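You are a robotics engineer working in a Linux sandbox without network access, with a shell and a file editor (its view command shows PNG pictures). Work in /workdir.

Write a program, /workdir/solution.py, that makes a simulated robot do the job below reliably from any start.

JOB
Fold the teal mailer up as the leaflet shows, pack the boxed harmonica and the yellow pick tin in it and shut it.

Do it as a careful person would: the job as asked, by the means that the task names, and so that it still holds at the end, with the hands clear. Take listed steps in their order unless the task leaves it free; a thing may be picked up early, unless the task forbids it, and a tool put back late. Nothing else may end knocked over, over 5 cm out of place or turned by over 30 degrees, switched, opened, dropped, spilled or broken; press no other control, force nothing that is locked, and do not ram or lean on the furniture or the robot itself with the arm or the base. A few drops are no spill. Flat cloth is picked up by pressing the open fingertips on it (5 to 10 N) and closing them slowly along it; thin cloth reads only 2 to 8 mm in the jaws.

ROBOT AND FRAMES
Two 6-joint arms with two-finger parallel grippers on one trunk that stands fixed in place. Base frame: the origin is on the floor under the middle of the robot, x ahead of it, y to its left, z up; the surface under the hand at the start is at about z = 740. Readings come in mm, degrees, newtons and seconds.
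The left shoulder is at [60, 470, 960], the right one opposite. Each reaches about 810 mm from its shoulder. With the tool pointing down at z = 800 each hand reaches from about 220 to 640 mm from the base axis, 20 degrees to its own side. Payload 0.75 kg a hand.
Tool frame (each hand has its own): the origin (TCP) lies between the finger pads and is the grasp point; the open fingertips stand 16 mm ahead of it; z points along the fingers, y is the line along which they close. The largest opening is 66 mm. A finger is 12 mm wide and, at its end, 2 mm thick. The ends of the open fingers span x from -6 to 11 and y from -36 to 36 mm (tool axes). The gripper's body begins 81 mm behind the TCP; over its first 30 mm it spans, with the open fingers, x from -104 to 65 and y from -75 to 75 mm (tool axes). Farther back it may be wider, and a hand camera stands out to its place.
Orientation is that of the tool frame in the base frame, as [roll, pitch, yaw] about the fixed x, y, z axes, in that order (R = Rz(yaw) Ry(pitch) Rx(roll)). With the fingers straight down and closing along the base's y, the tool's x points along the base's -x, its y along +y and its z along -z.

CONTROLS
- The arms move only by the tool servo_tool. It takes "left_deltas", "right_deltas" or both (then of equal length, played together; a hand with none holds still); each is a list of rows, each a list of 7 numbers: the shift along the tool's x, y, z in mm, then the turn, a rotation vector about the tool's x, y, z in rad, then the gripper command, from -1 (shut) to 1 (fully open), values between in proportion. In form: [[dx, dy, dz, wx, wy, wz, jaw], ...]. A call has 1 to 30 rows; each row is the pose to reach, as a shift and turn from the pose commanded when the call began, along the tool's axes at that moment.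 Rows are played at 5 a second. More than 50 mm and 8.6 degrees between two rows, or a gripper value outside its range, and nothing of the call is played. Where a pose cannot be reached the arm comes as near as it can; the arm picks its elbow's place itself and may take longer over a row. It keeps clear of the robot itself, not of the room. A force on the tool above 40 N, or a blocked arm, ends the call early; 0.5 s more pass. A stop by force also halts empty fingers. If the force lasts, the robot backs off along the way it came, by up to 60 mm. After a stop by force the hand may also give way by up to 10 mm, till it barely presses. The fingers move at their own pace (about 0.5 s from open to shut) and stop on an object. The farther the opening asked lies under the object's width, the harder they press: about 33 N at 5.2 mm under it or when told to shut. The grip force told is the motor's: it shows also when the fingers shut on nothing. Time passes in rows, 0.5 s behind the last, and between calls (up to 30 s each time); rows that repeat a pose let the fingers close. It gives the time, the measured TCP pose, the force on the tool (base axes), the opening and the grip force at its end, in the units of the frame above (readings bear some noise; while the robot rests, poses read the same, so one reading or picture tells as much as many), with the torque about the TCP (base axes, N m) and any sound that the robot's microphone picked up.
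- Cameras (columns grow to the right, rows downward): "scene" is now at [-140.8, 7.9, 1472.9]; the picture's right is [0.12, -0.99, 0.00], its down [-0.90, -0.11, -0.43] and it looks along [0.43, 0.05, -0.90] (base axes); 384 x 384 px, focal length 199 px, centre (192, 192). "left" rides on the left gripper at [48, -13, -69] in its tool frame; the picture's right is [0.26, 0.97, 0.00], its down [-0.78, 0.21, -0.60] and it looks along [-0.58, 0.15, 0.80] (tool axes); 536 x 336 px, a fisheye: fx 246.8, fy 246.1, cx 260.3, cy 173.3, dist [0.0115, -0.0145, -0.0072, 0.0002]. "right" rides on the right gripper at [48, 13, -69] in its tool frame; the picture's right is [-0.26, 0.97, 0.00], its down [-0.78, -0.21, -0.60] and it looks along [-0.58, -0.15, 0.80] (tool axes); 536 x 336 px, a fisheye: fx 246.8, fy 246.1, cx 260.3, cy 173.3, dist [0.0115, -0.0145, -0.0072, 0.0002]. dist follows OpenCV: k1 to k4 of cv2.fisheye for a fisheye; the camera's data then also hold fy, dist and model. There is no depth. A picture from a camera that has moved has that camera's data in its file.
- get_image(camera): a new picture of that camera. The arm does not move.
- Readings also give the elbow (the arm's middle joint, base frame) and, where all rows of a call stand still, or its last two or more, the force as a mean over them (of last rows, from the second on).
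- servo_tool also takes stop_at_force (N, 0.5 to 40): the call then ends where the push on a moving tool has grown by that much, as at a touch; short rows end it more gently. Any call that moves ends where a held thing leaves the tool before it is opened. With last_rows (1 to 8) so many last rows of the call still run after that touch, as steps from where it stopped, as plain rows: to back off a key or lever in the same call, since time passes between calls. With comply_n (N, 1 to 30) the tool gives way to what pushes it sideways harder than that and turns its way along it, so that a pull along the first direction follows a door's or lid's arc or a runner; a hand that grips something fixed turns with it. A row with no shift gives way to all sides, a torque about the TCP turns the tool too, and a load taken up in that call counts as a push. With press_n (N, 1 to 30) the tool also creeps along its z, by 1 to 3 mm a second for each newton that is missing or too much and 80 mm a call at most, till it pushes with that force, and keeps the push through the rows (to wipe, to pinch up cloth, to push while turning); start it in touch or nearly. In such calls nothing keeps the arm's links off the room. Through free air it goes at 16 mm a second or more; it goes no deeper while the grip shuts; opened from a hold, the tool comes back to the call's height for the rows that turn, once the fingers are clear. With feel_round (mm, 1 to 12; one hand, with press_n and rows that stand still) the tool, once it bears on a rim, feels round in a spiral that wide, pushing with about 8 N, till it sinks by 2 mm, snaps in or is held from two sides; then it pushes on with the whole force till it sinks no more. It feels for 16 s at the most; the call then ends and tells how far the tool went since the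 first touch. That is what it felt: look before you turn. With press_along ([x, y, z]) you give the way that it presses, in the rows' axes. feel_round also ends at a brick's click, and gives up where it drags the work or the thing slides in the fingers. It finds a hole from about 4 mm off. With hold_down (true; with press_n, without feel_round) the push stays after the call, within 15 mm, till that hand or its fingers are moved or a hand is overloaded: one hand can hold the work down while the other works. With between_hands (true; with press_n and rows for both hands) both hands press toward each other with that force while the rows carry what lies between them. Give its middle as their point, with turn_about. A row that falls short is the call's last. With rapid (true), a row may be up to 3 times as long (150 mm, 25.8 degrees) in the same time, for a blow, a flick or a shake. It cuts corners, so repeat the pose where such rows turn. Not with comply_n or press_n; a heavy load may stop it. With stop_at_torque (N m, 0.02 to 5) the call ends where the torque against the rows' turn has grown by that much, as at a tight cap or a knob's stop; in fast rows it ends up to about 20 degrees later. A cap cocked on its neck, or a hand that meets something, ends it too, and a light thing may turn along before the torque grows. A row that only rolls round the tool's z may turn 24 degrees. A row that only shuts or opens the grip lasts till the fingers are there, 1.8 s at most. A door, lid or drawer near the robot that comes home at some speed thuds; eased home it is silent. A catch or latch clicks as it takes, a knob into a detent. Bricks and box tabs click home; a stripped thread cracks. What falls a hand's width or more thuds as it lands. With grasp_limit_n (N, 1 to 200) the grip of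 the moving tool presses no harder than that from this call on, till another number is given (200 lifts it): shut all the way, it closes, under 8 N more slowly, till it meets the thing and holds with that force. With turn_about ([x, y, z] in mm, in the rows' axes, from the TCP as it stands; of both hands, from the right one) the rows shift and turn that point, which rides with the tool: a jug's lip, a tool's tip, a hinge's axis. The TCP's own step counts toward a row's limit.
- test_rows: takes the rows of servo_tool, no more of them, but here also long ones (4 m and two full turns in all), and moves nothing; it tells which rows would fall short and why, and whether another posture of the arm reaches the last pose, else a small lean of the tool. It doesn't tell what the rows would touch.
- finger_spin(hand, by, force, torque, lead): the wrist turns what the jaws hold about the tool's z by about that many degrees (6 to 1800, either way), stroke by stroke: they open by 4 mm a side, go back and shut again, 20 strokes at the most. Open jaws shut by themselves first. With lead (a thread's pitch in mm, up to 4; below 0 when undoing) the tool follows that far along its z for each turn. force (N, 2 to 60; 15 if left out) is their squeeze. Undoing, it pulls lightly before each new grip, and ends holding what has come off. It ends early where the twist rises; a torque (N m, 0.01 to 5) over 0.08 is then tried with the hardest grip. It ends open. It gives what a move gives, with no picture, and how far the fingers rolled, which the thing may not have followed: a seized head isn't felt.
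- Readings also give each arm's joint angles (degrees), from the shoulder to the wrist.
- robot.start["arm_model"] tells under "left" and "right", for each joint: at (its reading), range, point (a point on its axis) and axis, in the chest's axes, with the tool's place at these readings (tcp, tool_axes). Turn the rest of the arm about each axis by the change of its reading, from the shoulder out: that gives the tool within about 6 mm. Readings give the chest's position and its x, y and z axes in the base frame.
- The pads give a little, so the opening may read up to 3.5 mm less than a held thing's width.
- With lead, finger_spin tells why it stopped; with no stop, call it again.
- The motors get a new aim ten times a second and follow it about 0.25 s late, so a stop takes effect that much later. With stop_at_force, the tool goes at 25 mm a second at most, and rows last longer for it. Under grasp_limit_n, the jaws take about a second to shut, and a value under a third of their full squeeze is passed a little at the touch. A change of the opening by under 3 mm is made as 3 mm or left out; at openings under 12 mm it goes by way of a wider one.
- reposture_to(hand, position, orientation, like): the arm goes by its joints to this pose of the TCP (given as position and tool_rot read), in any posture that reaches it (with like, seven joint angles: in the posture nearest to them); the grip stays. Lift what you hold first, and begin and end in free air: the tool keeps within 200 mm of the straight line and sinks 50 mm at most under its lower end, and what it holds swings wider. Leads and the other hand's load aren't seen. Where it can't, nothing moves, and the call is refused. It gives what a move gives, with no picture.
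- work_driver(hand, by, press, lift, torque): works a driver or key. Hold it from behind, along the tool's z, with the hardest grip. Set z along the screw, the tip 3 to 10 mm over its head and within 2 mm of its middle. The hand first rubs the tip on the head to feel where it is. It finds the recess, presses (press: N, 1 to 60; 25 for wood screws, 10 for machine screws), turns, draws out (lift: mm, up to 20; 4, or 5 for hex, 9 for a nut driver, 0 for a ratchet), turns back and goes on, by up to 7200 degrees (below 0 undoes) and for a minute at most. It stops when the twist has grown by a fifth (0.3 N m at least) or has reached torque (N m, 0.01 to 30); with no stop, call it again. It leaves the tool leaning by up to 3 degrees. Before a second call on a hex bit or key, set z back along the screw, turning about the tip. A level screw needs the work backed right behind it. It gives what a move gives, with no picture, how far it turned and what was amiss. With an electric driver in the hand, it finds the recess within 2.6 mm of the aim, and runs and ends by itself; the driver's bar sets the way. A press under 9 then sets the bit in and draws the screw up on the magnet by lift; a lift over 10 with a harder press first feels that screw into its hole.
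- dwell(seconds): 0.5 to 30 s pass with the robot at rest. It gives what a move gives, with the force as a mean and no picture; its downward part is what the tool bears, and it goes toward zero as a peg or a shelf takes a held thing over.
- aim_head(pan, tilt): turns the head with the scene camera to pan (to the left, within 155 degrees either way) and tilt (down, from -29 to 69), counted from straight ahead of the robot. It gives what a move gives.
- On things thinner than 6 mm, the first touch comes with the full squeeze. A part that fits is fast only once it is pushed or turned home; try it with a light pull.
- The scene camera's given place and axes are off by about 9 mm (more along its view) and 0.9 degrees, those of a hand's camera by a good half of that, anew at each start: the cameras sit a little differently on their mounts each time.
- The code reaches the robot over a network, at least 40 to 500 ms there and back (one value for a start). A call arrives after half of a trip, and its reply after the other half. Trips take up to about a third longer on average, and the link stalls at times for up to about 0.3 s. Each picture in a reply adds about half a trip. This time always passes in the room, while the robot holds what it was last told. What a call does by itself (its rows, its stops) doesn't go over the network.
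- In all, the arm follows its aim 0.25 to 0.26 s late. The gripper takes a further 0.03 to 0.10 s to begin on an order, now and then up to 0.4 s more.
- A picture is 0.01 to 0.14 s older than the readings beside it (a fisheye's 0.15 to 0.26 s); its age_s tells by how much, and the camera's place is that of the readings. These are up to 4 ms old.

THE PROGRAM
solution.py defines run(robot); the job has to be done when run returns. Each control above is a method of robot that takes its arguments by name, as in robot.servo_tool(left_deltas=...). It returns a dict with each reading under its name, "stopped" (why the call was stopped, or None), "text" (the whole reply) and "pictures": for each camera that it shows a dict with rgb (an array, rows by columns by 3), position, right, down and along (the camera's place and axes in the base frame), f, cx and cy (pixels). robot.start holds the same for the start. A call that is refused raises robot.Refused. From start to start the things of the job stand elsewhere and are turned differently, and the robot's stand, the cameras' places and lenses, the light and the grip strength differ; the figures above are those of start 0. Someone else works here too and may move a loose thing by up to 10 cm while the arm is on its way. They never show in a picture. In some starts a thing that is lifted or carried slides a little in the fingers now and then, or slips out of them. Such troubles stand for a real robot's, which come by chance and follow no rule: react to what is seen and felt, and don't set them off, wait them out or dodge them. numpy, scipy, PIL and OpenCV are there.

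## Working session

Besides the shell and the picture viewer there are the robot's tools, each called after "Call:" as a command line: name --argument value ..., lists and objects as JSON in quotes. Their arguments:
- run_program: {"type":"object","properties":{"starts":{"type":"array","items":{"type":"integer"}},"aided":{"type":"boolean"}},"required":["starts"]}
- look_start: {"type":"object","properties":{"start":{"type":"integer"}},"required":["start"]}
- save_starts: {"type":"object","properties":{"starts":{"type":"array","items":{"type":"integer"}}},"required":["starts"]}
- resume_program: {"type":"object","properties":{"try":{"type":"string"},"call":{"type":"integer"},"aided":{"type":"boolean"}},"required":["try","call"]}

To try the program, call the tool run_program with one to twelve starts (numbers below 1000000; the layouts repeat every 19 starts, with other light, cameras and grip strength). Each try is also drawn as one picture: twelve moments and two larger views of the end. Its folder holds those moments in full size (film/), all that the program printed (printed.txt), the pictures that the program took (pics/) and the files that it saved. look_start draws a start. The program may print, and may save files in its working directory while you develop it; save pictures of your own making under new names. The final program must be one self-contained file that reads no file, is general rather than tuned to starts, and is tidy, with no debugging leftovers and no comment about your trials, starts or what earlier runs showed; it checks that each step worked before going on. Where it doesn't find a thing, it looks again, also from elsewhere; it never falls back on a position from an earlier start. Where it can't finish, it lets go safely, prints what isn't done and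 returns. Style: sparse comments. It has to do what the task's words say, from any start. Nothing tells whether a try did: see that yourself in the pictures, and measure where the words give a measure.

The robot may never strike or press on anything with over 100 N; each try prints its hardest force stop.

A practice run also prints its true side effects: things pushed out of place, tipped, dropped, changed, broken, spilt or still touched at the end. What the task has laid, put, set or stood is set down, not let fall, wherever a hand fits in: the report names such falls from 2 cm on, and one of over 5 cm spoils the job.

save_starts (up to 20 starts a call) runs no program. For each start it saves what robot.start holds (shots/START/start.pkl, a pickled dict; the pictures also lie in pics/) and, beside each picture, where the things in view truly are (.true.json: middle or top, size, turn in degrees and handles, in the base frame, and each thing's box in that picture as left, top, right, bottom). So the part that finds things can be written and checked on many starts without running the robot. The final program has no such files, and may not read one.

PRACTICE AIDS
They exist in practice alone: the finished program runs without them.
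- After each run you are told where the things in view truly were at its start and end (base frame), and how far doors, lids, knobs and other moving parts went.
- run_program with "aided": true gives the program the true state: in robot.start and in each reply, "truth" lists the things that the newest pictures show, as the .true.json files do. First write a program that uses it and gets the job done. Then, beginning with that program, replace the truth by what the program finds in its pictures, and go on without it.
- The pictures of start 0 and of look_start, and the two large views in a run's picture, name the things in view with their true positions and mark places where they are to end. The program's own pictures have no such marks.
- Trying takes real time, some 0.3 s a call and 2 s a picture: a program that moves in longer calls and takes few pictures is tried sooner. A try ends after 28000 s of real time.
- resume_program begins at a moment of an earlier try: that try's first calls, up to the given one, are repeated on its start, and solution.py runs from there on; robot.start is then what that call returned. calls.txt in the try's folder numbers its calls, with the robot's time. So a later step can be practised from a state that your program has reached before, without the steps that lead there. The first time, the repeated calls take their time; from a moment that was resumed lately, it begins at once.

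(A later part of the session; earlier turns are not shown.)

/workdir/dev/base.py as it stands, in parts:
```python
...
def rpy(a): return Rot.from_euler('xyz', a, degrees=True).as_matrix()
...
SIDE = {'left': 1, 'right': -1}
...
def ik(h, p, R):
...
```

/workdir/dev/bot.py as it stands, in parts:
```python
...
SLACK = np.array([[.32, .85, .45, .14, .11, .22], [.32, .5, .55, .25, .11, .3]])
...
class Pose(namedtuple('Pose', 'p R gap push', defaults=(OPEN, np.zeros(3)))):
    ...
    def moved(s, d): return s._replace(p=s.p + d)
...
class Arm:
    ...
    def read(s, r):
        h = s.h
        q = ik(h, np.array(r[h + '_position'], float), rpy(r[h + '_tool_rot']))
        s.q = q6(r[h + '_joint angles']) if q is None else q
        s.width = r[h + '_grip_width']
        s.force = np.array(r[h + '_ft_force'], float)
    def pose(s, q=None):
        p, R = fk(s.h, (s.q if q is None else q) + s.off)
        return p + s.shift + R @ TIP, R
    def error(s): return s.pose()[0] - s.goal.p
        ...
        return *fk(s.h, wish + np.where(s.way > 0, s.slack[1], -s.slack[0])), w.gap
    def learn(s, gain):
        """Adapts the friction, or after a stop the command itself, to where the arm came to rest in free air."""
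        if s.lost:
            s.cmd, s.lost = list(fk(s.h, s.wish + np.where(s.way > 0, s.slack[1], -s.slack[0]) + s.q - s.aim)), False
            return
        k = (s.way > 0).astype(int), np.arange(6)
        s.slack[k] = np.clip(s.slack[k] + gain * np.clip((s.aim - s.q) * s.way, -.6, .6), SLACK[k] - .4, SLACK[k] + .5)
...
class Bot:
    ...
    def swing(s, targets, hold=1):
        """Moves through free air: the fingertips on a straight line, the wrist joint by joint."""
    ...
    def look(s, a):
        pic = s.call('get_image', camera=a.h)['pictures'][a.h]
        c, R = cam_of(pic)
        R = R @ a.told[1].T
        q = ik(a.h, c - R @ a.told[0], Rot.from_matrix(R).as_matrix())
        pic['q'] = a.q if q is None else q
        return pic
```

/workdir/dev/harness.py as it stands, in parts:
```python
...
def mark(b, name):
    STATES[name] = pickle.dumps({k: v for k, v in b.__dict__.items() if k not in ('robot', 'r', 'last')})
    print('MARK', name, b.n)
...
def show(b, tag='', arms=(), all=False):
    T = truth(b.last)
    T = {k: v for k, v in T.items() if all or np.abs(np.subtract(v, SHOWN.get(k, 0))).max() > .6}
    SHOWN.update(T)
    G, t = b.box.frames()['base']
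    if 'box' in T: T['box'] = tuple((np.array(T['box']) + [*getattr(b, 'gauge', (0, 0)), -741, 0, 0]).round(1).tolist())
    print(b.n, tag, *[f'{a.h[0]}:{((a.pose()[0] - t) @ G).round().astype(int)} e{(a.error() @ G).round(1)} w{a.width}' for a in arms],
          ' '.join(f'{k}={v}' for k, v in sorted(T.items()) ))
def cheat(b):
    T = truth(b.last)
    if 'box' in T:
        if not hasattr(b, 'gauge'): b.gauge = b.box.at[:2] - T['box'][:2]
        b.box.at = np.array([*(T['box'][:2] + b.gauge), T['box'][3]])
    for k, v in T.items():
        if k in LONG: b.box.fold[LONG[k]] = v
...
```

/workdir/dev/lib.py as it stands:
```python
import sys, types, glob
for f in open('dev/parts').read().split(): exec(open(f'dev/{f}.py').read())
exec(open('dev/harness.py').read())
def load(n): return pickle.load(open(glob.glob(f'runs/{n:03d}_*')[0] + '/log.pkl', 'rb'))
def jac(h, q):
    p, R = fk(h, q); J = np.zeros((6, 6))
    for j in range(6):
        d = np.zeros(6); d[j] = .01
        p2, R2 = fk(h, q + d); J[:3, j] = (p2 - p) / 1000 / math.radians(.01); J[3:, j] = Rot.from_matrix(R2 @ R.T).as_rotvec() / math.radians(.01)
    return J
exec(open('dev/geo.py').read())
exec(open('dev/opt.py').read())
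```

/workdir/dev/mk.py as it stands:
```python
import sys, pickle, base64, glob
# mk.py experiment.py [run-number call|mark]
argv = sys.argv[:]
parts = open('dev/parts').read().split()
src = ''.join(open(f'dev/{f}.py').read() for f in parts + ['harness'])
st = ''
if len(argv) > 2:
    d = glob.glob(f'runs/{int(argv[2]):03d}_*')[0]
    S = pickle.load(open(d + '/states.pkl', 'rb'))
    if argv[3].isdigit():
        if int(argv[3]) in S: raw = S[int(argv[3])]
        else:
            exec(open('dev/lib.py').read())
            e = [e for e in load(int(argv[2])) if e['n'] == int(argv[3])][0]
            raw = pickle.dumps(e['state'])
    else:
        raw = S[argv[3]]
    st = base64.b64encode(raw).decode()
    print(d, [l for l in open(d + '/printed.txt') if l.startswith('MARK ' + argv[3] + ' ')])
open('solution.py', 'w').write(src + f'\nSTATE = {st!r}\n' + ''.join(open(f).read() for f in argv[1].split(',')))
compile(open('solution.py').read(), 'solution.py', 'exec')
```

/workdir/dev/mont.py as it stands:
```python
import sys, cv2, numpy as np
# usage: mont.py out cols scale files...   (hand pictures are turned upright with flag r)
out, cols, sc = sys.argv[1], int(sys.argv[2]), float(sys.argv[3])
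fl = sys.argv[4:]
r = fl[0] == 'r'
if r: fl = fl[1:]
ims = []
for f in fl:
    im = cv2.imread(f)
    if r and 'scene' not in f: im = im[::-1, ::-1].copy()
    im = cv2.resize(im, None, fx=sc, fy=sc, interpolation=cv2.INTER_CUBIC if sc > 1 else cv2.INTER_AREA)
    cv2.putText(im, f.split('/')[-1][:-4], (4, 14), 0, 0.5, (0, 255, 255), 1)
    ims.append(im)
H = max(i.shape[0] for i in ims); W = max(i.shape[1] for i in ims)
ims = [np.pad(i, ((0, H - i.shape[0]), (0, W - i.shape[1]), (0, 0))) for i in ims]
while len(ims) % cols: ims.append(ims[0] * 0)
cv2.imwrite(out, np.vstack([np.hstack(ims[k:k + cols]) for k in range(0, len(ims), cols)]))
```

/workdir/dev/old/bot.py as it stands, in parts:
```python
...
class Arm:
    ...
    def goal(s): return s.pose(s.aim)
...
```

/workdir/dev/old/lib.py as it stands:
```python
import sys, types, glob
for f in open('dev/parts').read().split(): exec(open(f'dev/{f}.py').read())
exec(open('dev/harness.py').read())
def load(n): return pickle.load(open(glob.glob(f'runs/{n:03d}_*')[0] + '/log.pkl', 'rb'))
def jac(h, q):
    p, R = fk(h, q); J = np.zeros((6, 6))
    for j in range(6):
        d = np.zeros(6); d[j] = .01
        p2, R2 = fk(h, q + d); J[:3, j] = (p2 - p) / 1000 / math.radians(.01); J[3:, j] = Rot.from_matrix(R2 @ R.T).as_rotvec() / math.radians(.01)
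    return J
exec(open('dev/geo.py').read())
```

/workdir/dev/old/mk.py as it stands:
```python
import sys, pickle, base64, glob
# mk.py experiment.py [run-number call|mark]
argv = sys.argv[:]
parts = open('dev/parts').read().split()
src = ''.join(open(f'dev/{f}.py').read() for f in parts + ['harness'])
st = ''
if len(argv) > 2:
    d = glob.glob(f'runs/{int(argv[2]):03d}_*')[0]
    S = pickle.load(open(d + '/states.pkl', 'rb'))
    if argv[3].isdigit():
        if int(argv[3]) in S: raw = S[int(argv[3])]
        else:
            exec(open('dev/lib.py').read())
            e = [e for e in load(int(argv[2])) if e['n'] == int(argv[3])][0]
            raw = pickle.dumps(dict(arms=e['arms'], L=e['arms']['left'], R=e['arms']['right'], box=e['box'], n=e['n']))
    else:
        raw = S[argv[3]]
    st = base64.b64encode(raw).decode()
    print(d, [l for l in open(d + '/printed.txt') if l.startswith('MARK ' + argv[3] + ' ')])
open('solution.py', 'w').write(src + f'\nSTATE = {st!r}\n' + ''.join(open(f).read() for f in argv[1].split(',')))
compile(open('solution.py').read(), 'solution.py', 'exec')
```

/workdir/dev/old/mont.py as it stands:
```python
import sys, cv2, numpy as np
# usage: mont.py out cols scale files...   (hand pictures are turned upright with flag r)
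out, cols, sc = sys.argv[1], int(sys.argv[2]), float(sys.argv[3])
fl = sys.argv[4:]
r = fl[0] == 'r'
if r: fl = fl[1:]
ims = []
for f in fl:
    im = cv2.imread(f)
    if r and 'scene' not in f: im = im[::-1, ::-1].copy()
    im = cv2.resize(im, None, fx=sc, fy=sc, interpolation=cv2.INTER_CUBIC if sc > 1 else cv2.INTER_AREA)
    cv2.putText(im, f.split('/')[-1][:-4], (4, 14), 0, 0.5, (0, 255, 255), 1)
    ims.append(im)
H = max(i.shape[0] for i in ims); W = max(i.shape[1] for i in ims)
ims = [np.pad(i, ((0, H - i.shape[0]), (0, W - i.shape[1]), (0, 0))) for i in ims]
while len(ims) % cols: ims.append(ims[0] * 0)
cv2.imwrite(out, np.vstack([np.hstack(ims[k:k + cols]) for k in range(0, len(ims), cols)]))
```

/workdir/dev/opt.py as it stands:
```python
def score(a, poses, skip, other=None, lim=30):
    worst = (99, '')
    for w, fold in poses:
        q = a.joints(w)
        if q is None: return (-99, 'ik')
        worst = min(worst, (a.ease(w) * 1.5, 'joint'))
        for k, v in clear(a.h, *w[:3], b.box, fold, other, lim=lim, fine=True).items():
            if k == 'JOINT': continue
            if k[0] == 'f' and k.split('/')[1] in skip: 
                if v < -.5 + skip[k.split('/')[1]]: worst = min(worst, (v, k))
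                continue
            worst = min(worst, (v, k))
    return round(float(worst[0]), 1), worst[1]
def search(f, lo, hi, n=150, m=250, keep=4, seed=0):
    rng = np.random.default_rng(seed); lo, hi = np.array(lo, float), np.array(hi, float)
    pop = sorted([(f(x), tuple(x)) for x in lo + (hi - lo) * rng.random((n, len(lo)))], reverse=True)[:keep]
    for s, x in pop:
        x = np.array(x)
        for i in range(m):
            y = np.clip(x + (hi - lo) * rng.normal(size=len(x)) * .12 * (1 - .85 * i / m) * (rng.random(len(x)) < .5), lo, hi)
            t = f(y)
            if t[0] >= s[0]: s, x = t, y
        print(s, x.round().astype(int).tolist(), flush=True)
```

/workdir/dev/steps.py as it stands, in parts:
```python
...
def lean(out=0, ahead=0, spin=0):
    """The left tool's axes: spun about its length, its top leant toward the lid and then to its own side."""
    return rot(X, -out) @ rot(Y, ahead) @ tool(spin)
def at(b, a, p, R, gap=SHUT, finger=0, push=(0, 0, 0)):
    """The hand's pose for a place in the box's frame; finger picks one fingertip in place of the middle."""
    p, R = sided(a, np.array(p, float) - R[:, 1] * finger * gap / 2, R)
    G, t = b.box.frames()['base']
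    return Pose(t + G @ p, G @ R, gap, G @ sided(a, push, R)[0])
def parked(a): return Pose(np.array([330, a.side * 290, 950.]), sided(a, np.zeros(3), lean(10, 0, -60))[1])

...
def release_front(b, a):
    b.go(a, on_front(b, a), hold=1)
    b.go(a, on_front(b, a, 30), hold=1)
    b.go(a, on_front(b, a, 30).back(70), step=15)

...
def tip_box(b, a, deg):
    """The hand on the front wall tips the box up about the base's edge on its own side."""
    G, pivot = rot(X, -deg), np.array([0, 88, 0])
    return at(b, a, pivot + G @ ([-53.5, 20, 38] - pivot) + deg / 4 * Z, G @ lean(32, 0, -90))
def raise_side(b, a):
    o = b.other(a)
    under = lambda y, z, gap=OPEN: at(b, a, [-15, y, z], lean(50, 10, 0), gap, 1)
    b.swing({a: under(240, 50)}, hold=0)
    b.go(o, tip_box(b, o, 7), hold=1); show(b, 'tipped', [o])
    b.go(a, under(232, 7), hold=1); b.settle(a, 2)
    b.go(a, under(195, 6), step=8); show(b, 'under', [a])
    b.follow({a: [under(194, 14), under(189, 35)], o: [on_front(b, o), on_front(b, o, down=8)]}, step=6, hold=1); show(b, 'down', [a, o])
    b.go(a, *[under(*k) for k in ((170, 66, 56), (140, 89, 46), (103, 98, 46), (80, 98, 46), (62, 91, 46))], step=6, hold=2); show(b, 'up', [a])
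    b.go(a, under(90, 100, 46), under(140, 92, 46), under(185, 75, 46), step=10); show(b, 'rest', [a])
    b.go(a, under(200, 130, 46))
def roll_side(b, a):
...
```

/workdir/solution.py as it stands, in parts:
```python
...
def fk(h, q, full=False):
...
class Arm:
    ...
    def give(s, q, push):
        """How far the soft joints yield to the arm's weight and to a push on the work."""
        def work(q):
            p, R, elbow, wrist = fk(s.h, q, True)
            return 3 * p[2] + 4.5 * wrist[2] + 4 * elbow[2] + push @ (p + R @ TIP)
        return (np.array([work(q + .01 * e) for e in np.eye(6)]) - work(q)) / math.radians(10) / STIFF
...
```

View /workdir/start0/pics/000_scene.png

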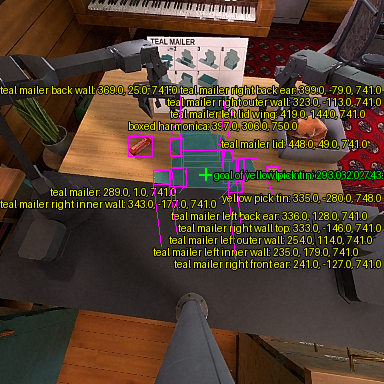

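```bash
cd /workdir && grep -h TEXT runs/04[0-4]_*/printed.txt | cut -c1-420; cat > /tmp/a.py <<'E'
exec(open('dev/lib.py').read())
for n in (43,44):
    L=load(n)
    for e in L:
        st=e['state']; r=e['r']
        out=[]
        for h in SIDE:
            a=st['arms'][h]
            if h+'_position' not in r: continue
            q=ik(h,np.array(r[h+'_position'],float),rpy(r[h+'_tool_rot']))
            out.append((h[0], h+'_deltas' in e['kw'], (a.pose(q)[0]-a.goal.p).round(1), r[h+'_ft_force']))
        print(n,e['n'],e['name'],*out)
E
python3 /tmp/a.py | tail -45 | cut -c1-200
```

```text
TEXT 211 ['stopped in row 4 (right hand): the held thing left the tool; the commanded pose is now the measured one']
TEXT 211 ['stopped in row 4 (right hand): the held thing left the tool; the commanded pose is now the measured one']
TEXT 224 ['heard: click, click']
TEXT 252 ['stops so far: 1, the hardest at 45 N', 'stopped in row 5 (left hand): the force on the tool passed its limit at 45 N (the readings are from after the stop); the commanded pose is now the measured one']
43 220 servo_tool ('l', False, array([ 3.2,  2.1, -0.3]), [-0.1, -0.2, -0.1]) ('r', True, array([2.5, 0. , 2.9]), [-4.2, -7.9, 1.7])
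43 221 servo_tool ('l', False, array([ 3.2,  2.1, -0.4]), [0.3, 1.1, -0.5]) ('r', True, array([ 2.1, -0.4,  1.9]), [1.6, 1.3, 4.3])
43 222 servo_tool ('l', False, array([ 3.2,  2.1, -0.4]), [-0.7, 1.2, 1.4]) ('r', True, array([ 1.1,  0.2, -0.1]), [0.8, 2.6, 3.6])
43 223 servo_tool ('l', False, array([ 3.2,  2.3, -0.5]), [-0.2, 1.7, -0.7]) ('r', True, array([1.2, 0.2, 1.1]), [2.8, 2.3, 4.9])
43 224 servo_tool ('l', False, array([ 3.2,  2.4, -0.7]), [0.3, 0.1, -0.1]) ('r', True, array([0.9, 0.3, 0.7]), [1.5, -1.4, 7.9])
43 225 servo_tool ('l', False, array([ 3.2,  2.4, -0.7]), [0.1, 0.1, 0.4]) ('r', True, array([0.9, 0.2, 0.6]), [0.9, 1.5, 14.3])
43 226 servo_tool ('l', False, array([ 3.1,  2.3, -0.7]), [-0.2, -0.6, 0.4]) ('r', True, array([0.6, 0.1, 0.3]), [-2.1, -5.8, 19.5])
43 227 servo_tool ('l', False, array([ 3.1,  2.3, -0.8]), [-0.3, -0.3, -0.4]) ('r', True, array([0.6, 0.3, 0.3]), [2.6, 3.8, 26.6])
43 228 servo_tool ('l', False, array([ 3. ,  2.3, -0.8]), [0.4, -0.1, -0.8]) ('r', True, array([0.6, 0.1, 0.2]), [1.0, 0.8, 33.5])
43 229 servo_tool ('l', False, array([ 2.9,  2.3, -0.7]), [-1.0, 1.0, 0.2]) ('r', True, array([-0.7, -1.6, -1.6]), [-1.1, -1.0, -6.1])
43 230 servo_tool ('l', False, array([ 2.9,  2.3, -0.7]), [-0.5, 0.9, 0.5]) ('r', True, array([-0.8, -1.3, -0.6]), [7.9, 8.2, -3.1])
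43 231 get_image
43 232 get_image
44 233 servo_tool ('l', True, array([ 2.2,  1.8, -0.2]), [-0.4, -0.6, -1.8]) ('r', False, array([-0.8, -1.6, -0.6]), [6.1, 7.3, -3.6])
44 234 servo_tool ('l', True, array([2.1, 1.2, 0.6]), [1.6, -0.7, -2.0]) ('r', False, array([-0.8, -1.7, -0.5]), [4.3, 6.6, -3.0])
44 235 servo_tool ('l', True, array([ 0.4,  6.2, -7.8]), [7.6, -6.2, -4.4]) ('r', False, array([-0.8, -1.9, -0.5]), [4.2, 4.5, -4.4])
44 236 servo_tool ('l', True, array([ 0.4,  3.8, -3.7]), [8.1, -5.4, 0.6]) ('r', False, array([-0.8, -2.3, -0.1]), [4.3, 3.6, -3.6])
44 237 servo_tool ('l', False, array([ 0.3,  4.2, -3.8]), [7.3, -4.3, 0.1]) ('r', True, array([-3.3, -1. , -0.6]), [-5.1, -9.5, 1.2])
44 238 servo_tool ('l', False, array([ 0.1,  4.3, -3.9]), [7.3, -5.5, -0.5]) ('r', True, array([ 1.3, -0.8,  0.5]), [-5.2, -8.0, 3.4])
44 239 servo_tool ('l', False, array([-0.4,  4.8, -4. ]), [6.5, -4.8, 0.1]) ('r', True, array([ 1.2, -0.9,  1.2]), [-5.0, -9.5, 4.5])
44 240 servo_tool ('l', False, array([-0.5,  4.9, -4.1]), [4.7, -3.9, -0.5]) ('r', True, array([2.5, 1. , 2. ]), [1.3, -0.6, 2.8])
44 241 servo_tool ('l', False, array([-0.5,  5. , -4.1]), [5.6, -3.9, 0.3]) ('r', True, array([-0.1, -1.4, -0.4]), [2.0, -0.3, 2.5])
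44 242 servo_tool ('l', False, array([-0.7,  5.2, -4.2]), [6.4, -3.8, 0.1]) ('r', True, array([-1.9, -1.4, -1.1]), [-1.2, -2.6, 3.7])
44 243 servo_tool ('l', False, array([-0.8,  5.1, -4.2]), [4.7, -3.1, -0.1]) ('r', True, array([-1.5, -1.2,  0.1]), [5.1, 5.7, -4.4])
44 244 servo_tool ('l', False, array([-0.8,  5.2, -4.2]), [5.0, -3.4, -0.8]) ('r', True, array([-1.6, -0.9,  0.3]), [-8.2, -6.2, 5.0])
44 245 servo_tool ('l', False, array([-0.9,  5.3, -4.3]), [4.8, -2.1, -0.3]) ('r', True, array([-0.3, -1.2,  0.7]), [-7.1, -7.2, 3.2])
44 246 servo_tool ('l', True, array([-0.6,  6.4, -6.6]), [1.5, 1.0, 4.6]) ('r', False, array([ 0.6, -0.2, -0.1]), [-6.4, -5.1, 3.4])
44 247 servo_tool ('l', False, array([-1. ,  6.5, -7.5]), [0.6, 1.1, 3.4]) ('r', True, array([-0.6, -0.2, -1.3]), [7.3, 7.5, -6.2])
44 248 servo_tool ('l', True, array([ 0.5,  7.3, -4.1]), [-7.0, 9.4, 14.9]) ('r', False, array([-0.9, -0.3, -1.2]), [7.3, 7.2, -5.4])
44 249 servo_tool ('l', True, array([ 1.2,  3.2, -1.6]), [-1.7, 2.6, -7.0]) ('r', False, array([-1. , -0.5, -1. ]), [6.9, 6.5, -5.4])
44 250 servo_tool ('l', True, array([ 1. ,  2.3, -2.5]), [-2.7, 3.8, 5.7]) ('r', False, array([-1.1, -0.6, -1. ]), [6.6, 6.1, -5.3])
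44 251 servo_tool ('l', True, array([-0.2,  1.3, -0.4]), [-2.0, 1.6, -5.8]) ('r', False, array([-1.1, -0.6, -0.9]), [6.8, 5.3, -4.8])
44 252 servo_tool ('l', True, array([ 2.7, 18.2, -2.7]), [4.9, -3.9, -3.6]) ('r', False, array([-1.1, -0.7, -0.4]), [1.9, 2.4, 0.5])
```

```bash
cd /workdir && cat > /tmp/a.py <<'E'
exec(open('dev/lib.py').read())
for n in (41,42):
    L=load(n)
    for e in L:
        st=e['state']; r=e['r']
        out=[]
        for h in SIDE:
            a=st['arms'][h]
            if h+'_position' not in r: continue
            q=ik(h,np.array(r[h+'_position'],float),rpy(r[h+'_tool_rot']))
            out.append((h[0], h+'_deltas' in e['kw'], (a.pose(q)[0]-a.goal.p).round(1), r[h+'_ft_force'], r[h+'_grip_width']))
        if 207<=e['n']<=220: print(n,e['n'],e['name'],*out, r['stopped'])
E
python3 /tmp/a.py | cut -c1-260; grep -n "" runs/043_start4/calls.txt | sed -n 205,232p | cut -c1-100 | head -5
```

```text
41 207 servo_tool ('l', False, array([ 0.2,  2.2, -0.8]), [0.4, 1.5, 13.9], 1.7) ('r', True, array([2.8, 1.9, 6.5]), [-5.7, -10.5, 3.8], 43.4) None
41 208 servo_tool ('l', False, array([ 0.2,  2.2, -0.8]), [1.0, 1.1, 14.6], 1.7) ('r', True, array([2.6, 1.2, 6.4]), [-6.6, -11.1, 3.9], 38.1) None
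41 209 servo_tool ('l', False, array([ 0.2,  2.3, -0.9]), [0.1, 1.1, 14.7], 1.7) ('r', True, array([2.5, 1.4, 6.5]), [-6.6, -12.5, 5.0], 31.6) None
41 210 servo_tool ('l', True, array([ 0.5,  1.8, -0.4]), [0.2, 2.8, -2.7], 1.7) ('r', False, array([2.7, 1.2, 5.5]), [-5.4, -12.2, 3.9], 31.6) None
41 211 servo_tool ('l', False, array([ 1.4,  0.7, -0.3]), [0.7, -1.2, -0.3], 1.7) ('r', True, array([6.1, 3.4, 9.1]), [-0.5, -1.3, 0.9], 18.5) stopped in row 4 (right hand): the held thing left the tool; the commanded pose is now the measured one
42 210 servo_tool ('l', True, array([ 0.6,  1.7, -0.8]), [-0.3, 2.9, -3.6], 1.7) ('r', False, array([2.4, 1.2, 5.7]), [-6.5, -10.3, 4.9], 31.6) None
42 211 servo_tool ('l', False, array([ 2.1,  1.8, -0.5]), [0.6, 0.8, -0.9], 1.7) ('r', True, array([ 6.2,  4.5, 10.4]), [-0.4, -2.2, -0.4], 18.2) stopped in row 4 (right hand): the held thing left the tool; the commanded pose is now the measured one
42 212 servo_tool ('l', False, array([ 2.1,  1.7, -0.4]), [0.7, -0.7, 0.2], 1.7) ('r', True, array([ 5.8,  3.8, 11.3]), [7.8, 11.8, -4.9], 16.8) None
42 213 servo_tool ('l', False, array([ 1.8,  1.4, -0.3]), [0.0, -0.3, 0.6], 1.7) ('r', True, array([ 5. ,  2.5, 11.6]), [5.9, 8.8, -0.6], 15.4) None
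42 214 servo_tool ('l', False, array([ 3.3,  2.7, -0.6]), [1.0, -0.1, 0.2], 2.0) ('r', True, array([ 6.1,  0.9, 11.8]), [4.2, 5.6, -0.3], 8.7) None
42 215 servo_tool ('l', False, array([ 3.4,  2.7, -0.5]), [1.1, 0.5, -0.2], 1.7) ('r', True, array([ 6. ,  0.9, 11.9]), [3.9, 4.8, 0.5], 8.7) None
42 216 servo_tool ('l', False, array([ 3.4,  2.6, -0.5]), [0.2, 0.5, 0.2], 1.7) ('r', True, array([ 5.6,  1.5, 11.8]), [3.5, 5.7, -4.1], 25.5) None
42 217 servo_tool ('l', False, array([ 3.2,  2.2, -0.1]), [0.4, -0.1, 0.5], 1.7) ('r', True, array([ 2.1,  3.6, 10.8]), [4.9, 12.4, -2.0], 25.5) None
42 218 servo_tool ('l', False, array([ 3.1,  2.2, -0.2]), [0.8, 0.5, 0.7], 1.7) ('r', True, array([ 1. ,  4.1, 11.9]), [6.5, 7.8, -3.6], 0.0) None
42 219 get_image None
205:205 549.0 s servo_tool
206:206 550.4 s servo_tool
207:207 551.8 s servo_tool
208:208 553.7 s servo_tool
209:209 555.1 s servo_tool
```

```bash
cd /workdir && cat > /tmp/a.py <<'E'
exec(open('dev/lib.py').read())
L=load(42)
e=[e for e in L if e['n']==211][0]
r=e['r']
for h in SIDE:
    a=e['state']['arms'][h]
    q=ik(h,np.array(r[h+'_position'],float),rpy(r[h+'_tool_rot']))
    z=q+a.give(q,0*Z)+(a.slack[1]-a.slack[0])/2
    print(h,'belief',a.cmd[0].round(1),'zero-force',fk(h,z)[0].round(1),'0.75',fk(h,q+.75*a.give(q,0*Z))[0].round(1),'meas',fk(h,q)[0].round(1), a.give(q,0*Z).round(2), a.way, a.slack.round(2))
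L=load(44)
for e in L:
    a=e['state']['arms']['left']; r=e['r']
    if 'left_position' in r and e['n'] in (235,246,248):
        q=ik('left',np.array(r['left_position'],float),rpy(r['left_tool_rot']))
        print(e['n'],(q-a.aim).round(2), a.way)
E
python3 /tmp/a.py | cut -c1-260; diff runs/042_start4/solution.py runs/043_start4/solution.py | cut -c1-200 | head -40
```

```text
left belief [362.4  67.4 817.2] zero-force [364.   73.4 810.8] 0.75 [363.9  74.2 808.5] meas [360.6  77.5 799. ] [ 0.   -1.22 -0.4   0.29  0.03 -0.  ] [ 1. -1. -1.  1.  1.  1.] [[ 0.27  0.72  0.33  0.14  0.15  0.32]
 [ 0.37  0.73  0.69  0.36 -0.04  0.2 ]]
right belief [358.  -35.3 795. ] zero-force [361.8 -29.5 802. ] 0.75 [361.7 -31.1 797.6] meas [358.9 -35.5 786.3] [ 0.   -1.39 -0.45 -0.18 -0.01  0.  ] [-1. -1.  1. -1. -1.  1.] [[0.11 0.79 0.35 0.33 0.3  0.04]
 [0.34 0.53 0.69 0.1  0.11 0.62]]
235 [-0.36  0.45  0.69 -0.6  -0.61  0.58] [-1. -1.  1. -1.  1.  1.]
246 [-0.52  0.43  0.5  -0.24 -0.71 -0.3 ] [ 1.  1.  1.  1. -1. -1.]
248 [-0.8   0.13  0.65  0.08 -0.46 -0.2 ] [ 1.  1. -1.  1.  1. -1.]
175a176
>     lost = False
228a230,233
>         """Adapts the friction, or after a stop the command itself, to where the arm came to rest in free air."""
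>         if s.lost:
>             s.cmd, s.lost = list(fk(s.h, s.wish + np.where(s.way > 0, s.slack[1], -s.slack[0]) + s.q - s.aim)), False
>             return
259c264
<             for a in paths: a.cmd = list(fk(a.h, a.q))
---
>             for a in paths: a.cmd, a.lost = list(fk(a.h, a.q + .75 * a.give(a.q, 0 * Z))), True
678,682c683
< STATE = 'gASVYA4AAAAAAAB9lCiMBGFybXOUfZQojARsZWZ0lIwGZGV2bW9klIwDQXJtlJOUKYGUfZQojAFolGgDjARzaWRllEsBjANvZmaUjBZudW1weS5fY29yZS5tdWx0aWFycmF5lIwMX3JlY29uc3RydWN0lJOUjAVudW1weZSMB25kYXJyYXmUk5RLAIWUQ
< def park(b): b.swing({a: parked(a) for a in b.arms.values()})
< def views(b, a):
<     for p, R in (((0, 125, 110), lean(30, 0, -90)),):
<         b.swing({a: at(b, a, p, R)}, hold=2); b.look(a)
---
> STATE = 'gASVVg4AAAAAAAB9lCiMBGFybXOUfZQojARsZWZ0lIwGZGV2bW9klIwDQXJtlJOUKYGUfZQojAFolGgDjARzaWRllEsBjANvZmaUjBZudW1weS5fY29yZS5tdWx0aWFycmF5lIwMX3JlY29uc3RydWN0lJOUjAVudW1weZSMB25kYXJyYXmUk5RLAIWUQ
685,691c686,693
<     pinch = lambda gap: at(b, a, [-5, 84.8, 20], lean(0, -14, -180), gap)
<     b.go(o, on_front(b, o, down=2))
<     for gap in (20, 12, 8, 0):
<         b.go(a, pinch(gap), hold=3); show(b, gap, [a])
<     b.go(a, pinch(26), hold=3); show(b, 'open', [a])
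<     b.go(a, pinch(26).back(52), at(b, a, [-15, 120, 95], lean(0, -14, -180), 26), step=12); show(b, 'away', [a])
<     views(b, a); mark(b, 'right')
---
>     a.lost = True; a.learn(0)
>     top = lambda z, f=0: at(b, a, [-5, 84.5, z], lean(10, -14, -180), SHUT, push=-f * Z)
>     b.swing({a: top(100)}); show(b, 'over', [a])
>     b.go(a, top(72), hold=1); b.settle(a); show(b, 'near', [a])
>     for f in (0, 4, 8, 14, 20, 26):
>         b.go(a, top(65, f), step=3, hold=3); show(b, f, [a])
>     b.go(a, top(65), top(100)); show(b, 'off', [a])
>     b.swing({a: at(b, a, [0, 115, 110], lean(30, 0, -90))}); b.look(a); b.look(o); mark(b, 'pressed')
```

```bash
cd /workdir && python3 - <<'E'
import re
s=open('dev/bot.py').read()
s=s.replace("""            for a in paths: a.cmd, a.lost = list(fk(a.h, a.q + .75 * a.give(a.q, 0 * Z))), True
""","""            for a in s.arms.values(): a.relax()
""")
s=s.replace("""    def learn(s, gain):""","""    def relax(s):
        \"\"\"After a stop the robot commands each arm to just bear its own weight.\"\"\"
        s.cmd, s.lost = list(fk(s.h, s.q + s.give(s.q, 0 * Z) + (s.slack[1] - s.slack[0]) / 2)), True
    def learn(s, gain):""")
s=s.replace("""        if s.lost:
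            s.cmd, s.lost =""","""        if s.lost or np.linalg.norm(s.error()) > 7:
            s.cmd, s.lost =""")
open('dev/bot.py','w').write(s)
s=open('dev/steps.py').read()
s=s.replace("tip_box(b, o, 7)","tip_box(b, o, 8)").replace("under(232, 7)","under(232, 14)").replace("under(195, 6)","under(195, 13)").replace("under(194, 14), under(189, 35)","under(194, 20), under(189, 35)")
open('dev/steps.py','w').write(s)
E
cat > dev/e2.py <<'E'
def park(b): b.swing({a: parked(a) for a in b.arms.values()})
def view(b, a, p=(0, 115, 110), R=lean(30, 0, -90)):
    b.swing({a: at(b, a, p, R)}, hold=2); b.look(a)
def main(b):
    a, o = b.L, b.R
    a.slack = SLACK.copy(); a.lost = True
    b.swing({a: parked(a).moved(-20 * Z)}); cheat(b)
    raise_side(b, a); mark(b, 'raised')
    roll_side(b, a); mark(b, 'rolled')
    view(b, a); release_front(b, o); park(b); cheat(b); show(b, all=True); mark(b, 'walls')
E
python3 dev/mk.py dev/e2.py 44 held
```

```text
runs/044_start4 ['MARK held 245\n']
```

Call:
resume_program --try "044_start4" --call 245 --aided true

```text
start 4: the program ran to its end; ended at 702 s after 35 calls; force stops 0; side effects: none; picture: runs/045_start4/film.png
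truly, at the start (base frame, mm): teal mailer middle [334.0, 8.0, 741.0], turned -81.0 degrees; boxed harmonica middle [427.0, 414.0, 750.0], turned -150.0 degrees; teal mailer inside top [338.0, 9.0, 743.0], turned -81.0 degrees; yellow pick tin middle [335.0, -280.0, 748.0], turned -90.0 degrees; teal mailer right front ear middle [269.0, -111.0, 741.0], turned to -0.0 degrees (shut 90.0, open 0.0); teal mailer left inner wall middle [306.0, 192.0, 741.0], turned to 0.0 degrees (shut 90.0, open 0.0); teal mailer left wall top middle [311.0, 160.0, 741.0], turned to 0.0 degrees (shut 90.0, open 0.0); teal mailer front wall middle [252.0, -4.0, 741.0], turned to 0.0 degrees (shut 90.0, open 0.0); teal mailer right outer wall middle [352.0, -109.0, 741.0], turned to -0.0 degrees (shut 90.0, open 0.0); teal mailer left back ear middle [399.0, 128.0, 741.0], turned to 0.0 degrees (shut 90.0, open 0.0); teal mailer left outer wall middle [316.0, 126.0, 741.0], turned to -0.0 degrees (shut 90.0, open 0.0); teal mailer right wall top middle [358.0, -143.0, 741.0], turned to 0.0 degrees (shut 90.0, open 0.0); teal mailer right inner wall middle [363.0, -176.0, 741.0], turned to 0.0 degrees (shut 90.0, open 0.0); teal mailer left lid wing middle [484.0, 132.0, 741.0], turned to 0.0 degrees (shut 90.0, open 0.0); teal mailer right back ear middle [432.0, -86.0, 741.0], turned to 0.0 degrees (shut 90.0, open 0.0); teal mailer left front ear middle [236.0, 103.0, 741.0], turned to -0.0 degrees (shut 90.0, open 0.0)
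truly, at the end (base frame, mm): teal mailer middle [385.0, -37.0, 741.0], turned -72.0 degrees; boxed harmonica middle [427.0, 414.0, 750.0], turned -150.0 degrees; teal mailer inside top [389.0, -36.0, 743.0], turned -72.0 degrees; yellow pick tin middle [335.0, -280.0, 748.0], turned -90.0 degrees; teal mailer left lid wing middle [409.0, 75.0, 855.0], turned to 0.1 degrees (shut 90.0, open 0.0); teal mailer right wall top middle [411.0, -118.0, 803.0], turned to 80.7 degrees (shut 90.0, open 0.0); teal mailer right lid wing middle [469.0, -114.0, 855.0], turned to 0.4 degrees (shut 90.0, open 0.0); teal mailer left wall top middle [347.0, 83.0, 792.0], turned to 56.2 degrees (shut 90.0, open 0.0); teal mailer right outer wall middle [412.0, -121.0, 772.0], turned to 89.6 degrees (shut 90.0, open 0.0); teal mailer right inner wall middle [410.0, -114.0, 774.0], turned to 98.6 degrees (shut 90.0, open 0.0); teal mailer left inner wall middle [354.0, 58.0, 813.0], turned to 37.6 degrees (shut 90.0, open 0.0); teal mailer left outer wall middle [352.0, 66.0, 765.0], turned to 51.1 degrees (shut 90.0, open 0.0); teal mailer tuck flap middle [441.0, -19.0, 933.0], turned to 0.0 degrees (shut 90.0, open 0.0); teal mailer left back ear middle [388.0, 55.0, 771.0], turned to 85.1 degrees (shut 90.0, open 0.0); teal mailer front wall middle [334.0, -53.0, 772.0], turned to 89.8 degrees (shut 90.0, open 0.0); teal mailer lid middle [439.0, -19.0, 854.0], turned to -0.0 degrees (shut 90.0, open 0.0)
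truly, parts that move: teal mailer right front ear turns from 90 (shut) to 0 (open) degrees: -0 at the start, -0 to -0 on the way, -0 at the end; teal mailer left inner wall turns from 90 (shut) to 0 (open) degrees: 0 at the start, 0 to 69.9 on the way, 37.6 at the end; teal mailer left wall top turns from 90 (shut) to 0 (open) degrees: 0 at the start, 0 to 56.2 on the way, 56.2 at the end; teal mailer front wall turns from 90 (shut) to 0 (open) degrees: 0 at the start, 0 to 90.2 on the way, 89.8 at the end; teal mailer right outer wall turns from 90 (shut) to 0 (open) degrees: -0 at the start, -0 to 89.6 on the way, 89.6 at the end; teal mailer left back ear turns from 90 (shut) to 0 (open) degrees: 0 at the start, 0 to 90.2 on the way, 85.1 at the end; teal mailer left outer wall turns from 90 (shut) to 0 (open) degrees: -0 at the start, -0 to 90.5 on the way, 51.1 at the end; teal mailer right wall top turns from 90 (shut) to 0 (open) degrees: 0 at the start, 0 to 80.7 on the way, 80.7 at the end
248 tipped r:[-54 -26  48] e[-0.1 -0.5 -1.2] w1.7 B=88.2 F=90.1 Lbe=81.5 Lfe=94.5 Ri=98.6 Ro=89.6 Rt=80.7 box=(387.8, -37.3, 13.0, 18.0, 8.0) boxed =(427.0, 414.0, 750.0, -150.0) yellow=(335.0, -280.0, 748.0, -90.0)
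252 under l:[-15 175  36] e[ 0.2  0.8 -1.8] w65.8 box=(386.8, -38.3, 13.0, 17.0, 8.0)
253 down l:[-14 168  61] e[1.2 0.2 0.9] w65.8 r:[-53 -21  38] e[ 0.  -1.2 -0.3] w1.7 Li=6.6 Lo=14.7 box=(388.8, -37.3, 1.0, 17.0, 0.0)
254 up l:[-12  50 106] e[ 2.7  2.9 -2.8] w45.9 Lbe=90.2 Li=11.8 Lo=90.5 box=(388.8, -37.3, 0.0, 17.0, 0.0)
255 rest l:[-15 169  97] e[ 0.2 -1.5  4.7] w45.6 Lbe=84.2 Li=1.4 Lo=45.9 box=(388.8, -37.3, 1.0, 17.0, 0.0)
MARK raised 256
260 ready l:[ -6 197  59] e[-1.3  0.7 -0.4] w49.8 
261 over l:[-5 91 63] e[-0.1  3.7 -0. ] w49.3 Lbe=90.2 Li=8.5 Lo=90.5 box=(388.8, -37.3, 0.0, 17.0, 0.0)
TEXT 262 ['stopped in row 11 (left hand): the held thing left the tool; the commanded pose is now the measured one']
263 down l:[-5 75 28] e[-0.1  0.1  2.1] w32.2 Lfe=93.8 Li=48.6 box=(388.8, -37.3, 1.0, 17.0, 0.0)
265 20 l:[-3 81 27] e[ 1.7 -4.   6.5] w21.6 Lbe=89.4 Lfe=89.4 Li=65.5 Lo=89.1 box=(389.8, -36.3, 1.0, 17.0, 0.0)
266 12 l:[-3 81 27] e[ 1.8 -3.5  6.7] w20.4 Li=68.6
267 0 l:[-3 81 27] e[ 2.  -3.5  6.7] w20.2 Li=69.9
268 open l:[-1 82 27] e[ 3.6 -2.9  7.2] w24.4 Li=66.7 box=(387.8, -34.3, 1.0, 17.0, 0.0)
272 near l:[-6 84 73] e[-0.8 -0.6 -0.9] w0.0 Lbe=85.7 Li=43.3 Lo=56.2 box=(385.8, -31.3, 2.0, 18.0, 1.0)
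273 press l:[-6 83 66] e[-1.5 -1.3  1.1] w0.0 Lbe=87.0 Li=52.6 Lo=55.3 box=(386.8, -32.3, 1.0, 18.0, 1.0)
274 off l:[ -5 113  96] e[ 0.2 -2.   1.1] w0.0 Lbe=85.1 Li=37.6 Lo=51.3 box=(386.8, -32.3, 2.0, 18.0, 1.0)
MARK rolled 274
280  F=89.8 Lfe=89.4 Li=37.6 Lo=51.1 Lt=56.2 Lw=0.1 Ri=98.6 Ro=89.6 Rt=80.7 Rw=0.4 box=(385.8, -32.3, 0.0, 18.0, 0.0) boxed =(427.0, 414.0, 750.0, -150.0) lid=-0.0 tuck=0.0 yellow=(335.0, -280.0, 748.0, -90.0)
MARK walls 280
```

```bash
cd /workdir && ls runs/045_start4/pics runs/045_start4/film && python3 dev/mont.py v/m.png 2 1.6 r runs/045_start4/pics/*left.png
```

```text
runs/045_start4/film:
00_599s.png
01_599s.png
02_632s.png
03_632s.png
04_632s.png
05_665s.png
06_665s.png
07_702s.png
08_702s.png
09_702s.png
10_702s.png
11_702s.png

runs/045_start4/pics:
333_left.json
333_left.png
```

View /workdir/runs/045_start4/film.png

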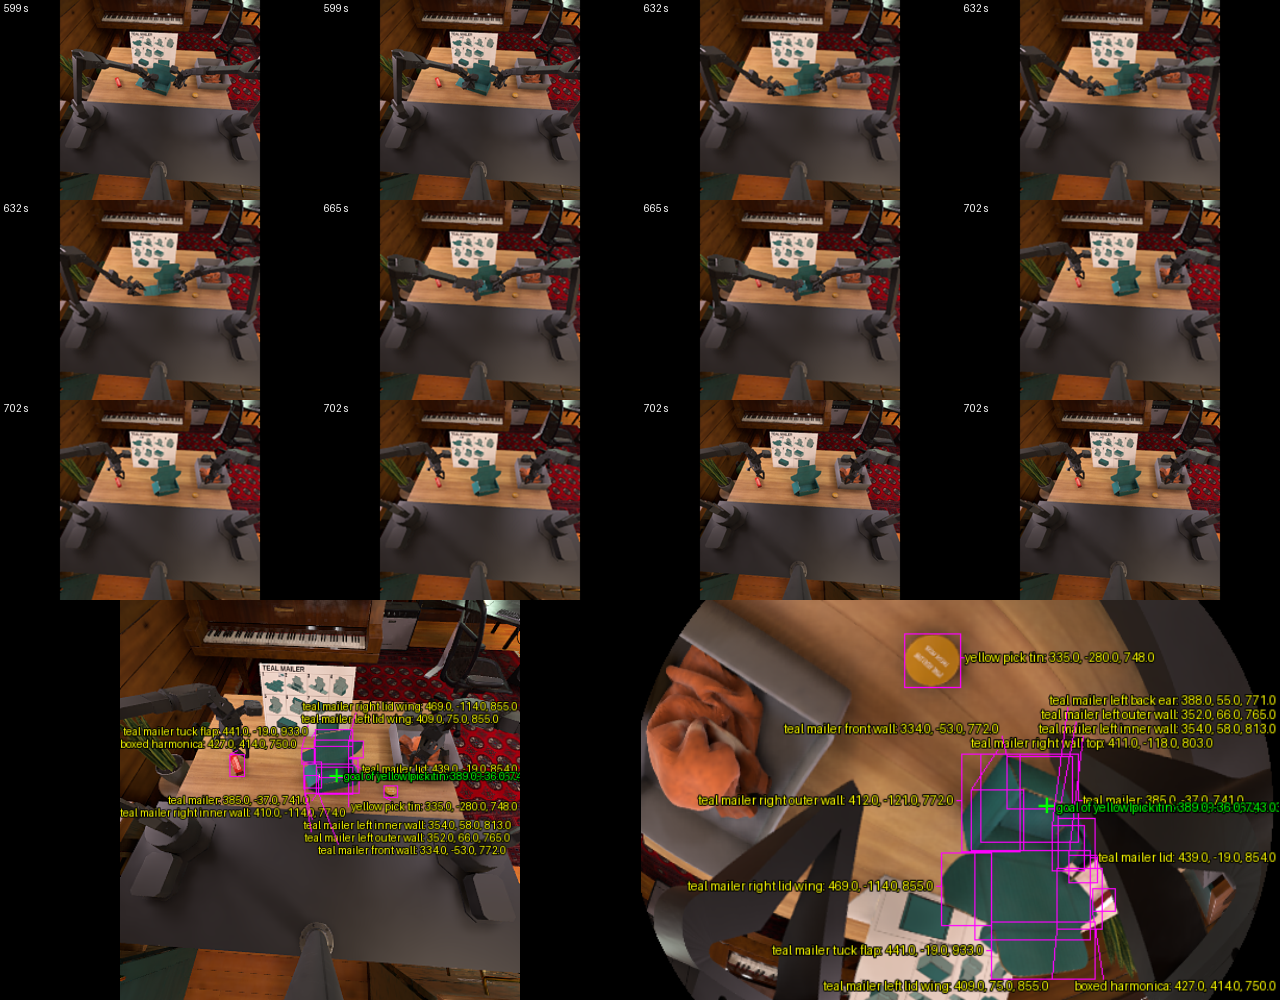

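View /workdir/v/m.png

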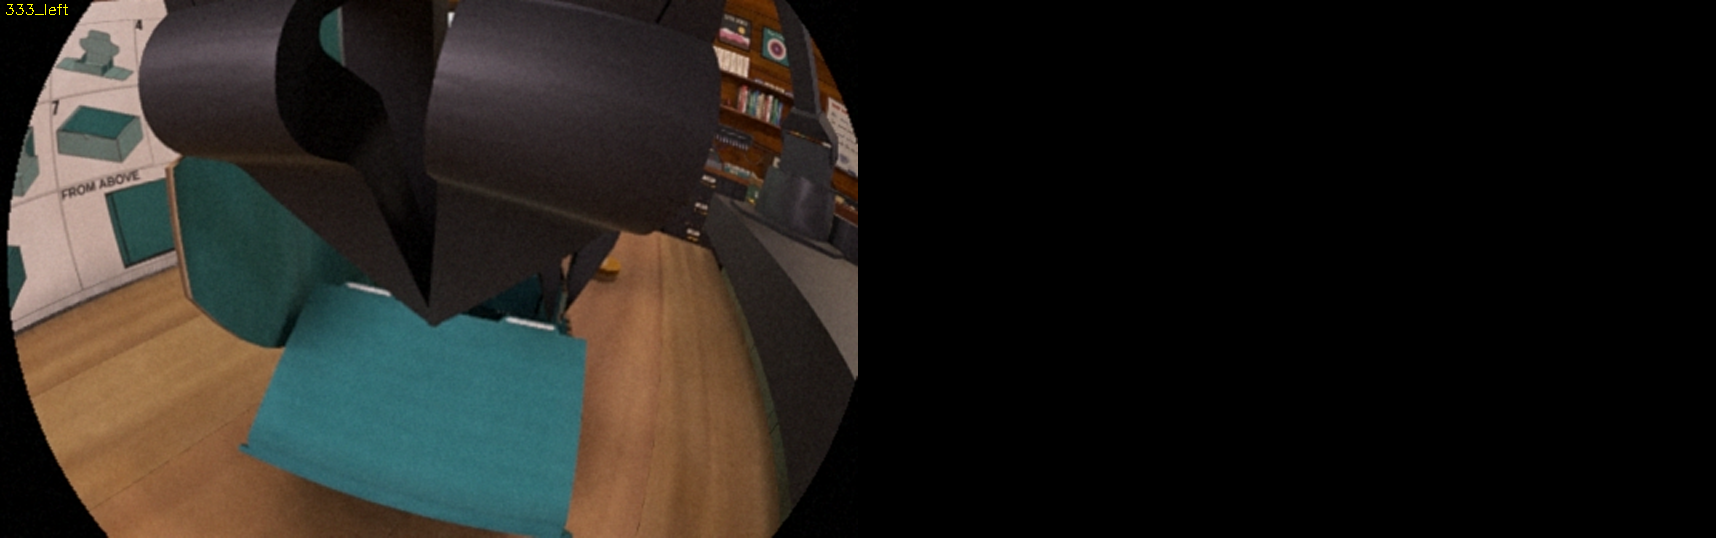

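```bash
cd /workdir && grep -v "^MARK" runs/042_start4/printed.txt | cut -c1-220; grep -v "^MARK" runs/041_start4/printed.txt | cut -c1-220 | tail -32;  grep -v "^MARK" runs/043_start4/printed.txt | cut -c1-220
```

```text
TEXT 211 ['stopped in row 4 (right hand): the held thing left the tool; the commanded pose is now the measured one']
212 20 r:[ -1 -79  31] e[ 4.3  5.4 11.3] w16.8 B=84.4 F=90.0 Lbe=81.5 Lfe=94.6 Lo=0.8 Rbe=89.3 Rfe=89.4 Ri=81.6 Ro=88.9 Rt=84.6 box=(394.8, 40.7, 1.0, -17.0, 0.0) boxed =(427.0, 414.0, 750.0, -150.0) yellow=(335.0, -280.
213 12 r:[ -1 -81  32] e[ 4.   3.9 11.6] w15.4 Ri=88.6 Rt=79.8 box=(393.8, 39.7, 1.0, -18.0, 0.0)
214 8 r:[  1 -82  32] e[ 5.6  2.8 11.8] w8.7 F=88.9 Ri=105.3 Ro=89.8 Rt=74.9 box=(395.8, 41.7, 1.0, -18.0, 0.0)
215 0 r:[  0 -82  32] e[ 5.5  2.7 11.9] w8.7 
216 open r:[  0 -82  32] e[ 4.9  3.1 11.8] w25.5 Ri=103.5 Rt=75.6
217 away r:[ -14 -116  106] e[ 0.9  4.1 10.8] w25.5 box=(395.8, 40.7, 1.0, -18.0, 0.0)
197 rest r:[  -6 -169   91] e[-0.8 -0.4 -0.2] w45.1 Rbe=82.6 Ri=1.4 Ro=47.1 Rt=14.9 box=(392.8, 40.7, 1.0, -18.0, 0.0)
200 ready r:[  -4 -203   58] e[ 1.3 -1.3  0.5] w50.1 
201 (124, 90, 28, 50) r:[  -4 -147   78] e[ 1.  -1.2 -0.7] w49.8 Rbe=84.0 Ro=64.7 Rt=15.9
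202 (98, 91, 26, 50) r:[  -4 -121   80] e[ 0.8 -0.5  0.2] w49.8 B=81.9 Rbe=87.1 Ri=2.3 Ro=78.9 Rt=17.3
203 (76, 82, 25, 52) r:[  -4 -101   72] e[ 1.2 -1.8  0.9] w52.6 Rbe=91.0 Ri=6.2 Ro=90.5 Rt=28.8 box=(392.8, 40.7, 0.0, -18.0, 0.0)
204 (65, 73, 25, 49) r:[ -3 -89  65] e[ 2.1 -1.5  2. ] w49.3 Ri=9.8 Rt=57.8
205 (56, 67, 25, 44) r:[ -2 -76  61] e[ 2.6 -0.4  3.3] w43.1 Ri=10.7 Rt=72.4
206 (51, 60, 22, 43) r:[ -2 -70  57] e[2.8 1.2 4.6] w43.4 Ri=13.5 Rt=79.1
207 (50, 49, 14, 42) r:[ -3 -68  50] e[2.1 2.7 6.5] w43.4 B=83.0 Rbe=90.1 Ri=19.9 Rt=86.1
208 (52, 37, 6, 39) r:[ -3 -69  41] e[2.1 2.  6.4] w38.1 B=83.7 Ri=36.2 Rt=89.9
209 (58, 26, 0, 33) r:[ -3 -72  33] e[2.  2.1 6.5] w31.6 Ri=53.4 Rt=91.5
TEXT 211 ['stopped in row 4 (right hand): the held thing left the tool; the commanded pose is now the measured one']
Traceback (most recent call last):
  File "solution.py", line 663, in run
    try: main(b)
         ~~~~^^^
  File "solution.py", line 679, in main
    roll_side(b, a); mark(b, 'rolled')
    ~~~~~~~~~^^^^^^
  File "solution.py", line 585, in roll_side
    b.go(a, pinch(gap), hold=3); show(b, gap, [a])
    ~~~~^^^^^^^^^^^^^^^^^^^^^^^
  File "solution.py", line 284, in go
    def go(s, a, *route, **kw): s.follow({a: route}, **kw)
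                                ~~~~~~~~^^^^^^^^^^^^^^^^^^
  File "solution.py", line 283, in follow
    s.play({a: path + path[-1:] * hold for a, path in paths.items()}, **kw)
    ~~~~~~^^^^^^^^^^^^^^^^^^^^^^^^^^^^^^^^^^^^^^^^^^^^^^^^^^^^^^^^^^^^^^^^^
  File "solution.py", line 257, in play
    raise Trouble(r['stopped'])
<run_path>.Trouble: stopped in row 4 (right hand): the held thing left the tool; the commanded pose is now the measured one

220 over r:[ -3 -84 103] e[2.4 0.8 2.9] w0.0 B=84.2 F=89.3 Lbe=81.5 Lfe=94.5 Lo=0.7 Ri=102.4 Ro=89.7 Rt=76.7 box=(395.8, 40.7, 1.0, -18.0, 0.0) boxed =(427.0, 414.0, 750.0, -150.0) yellow=(335.0, -280.0, 748.0, -90.0)
222 near r:[ -4 -84  72] e[ 1.   0.5 -0.1] w0.0 
223 0 r:[ -4 -84  66] e[1.1 0.6 1.1] w0.0 Ri=99.4 Rt=79.8
TEXT 224 ['heard: click, click']
224 4 r:[ -4 -84  66] e[0.8 0.6 0.7] w0.0 B=87.2 Ri=98.7 Rt=80.5 box=(395.8, 41.7, 1.0, -18.0, 0.0)
225 8 r:[ -4 -84  66] e[0.8 0.5 0.6] w0.0 
226 14 r:[ -4 -84  65] e[0.5 0.2 0.3] w0.0 B=87.9
227 20 r:[ -5 -84  65] e[0.4 0.5 0.3] w0.0 
228 26 r:[ -4 -84  65] e[0.5 0.3 0.2] w0.0 
229 off r:[ -5 -86  98] e[-0.1 -1.8 -1.6] w0.0 box=(395.8, 40.7, 1.0, -18.0, 0.0)
```

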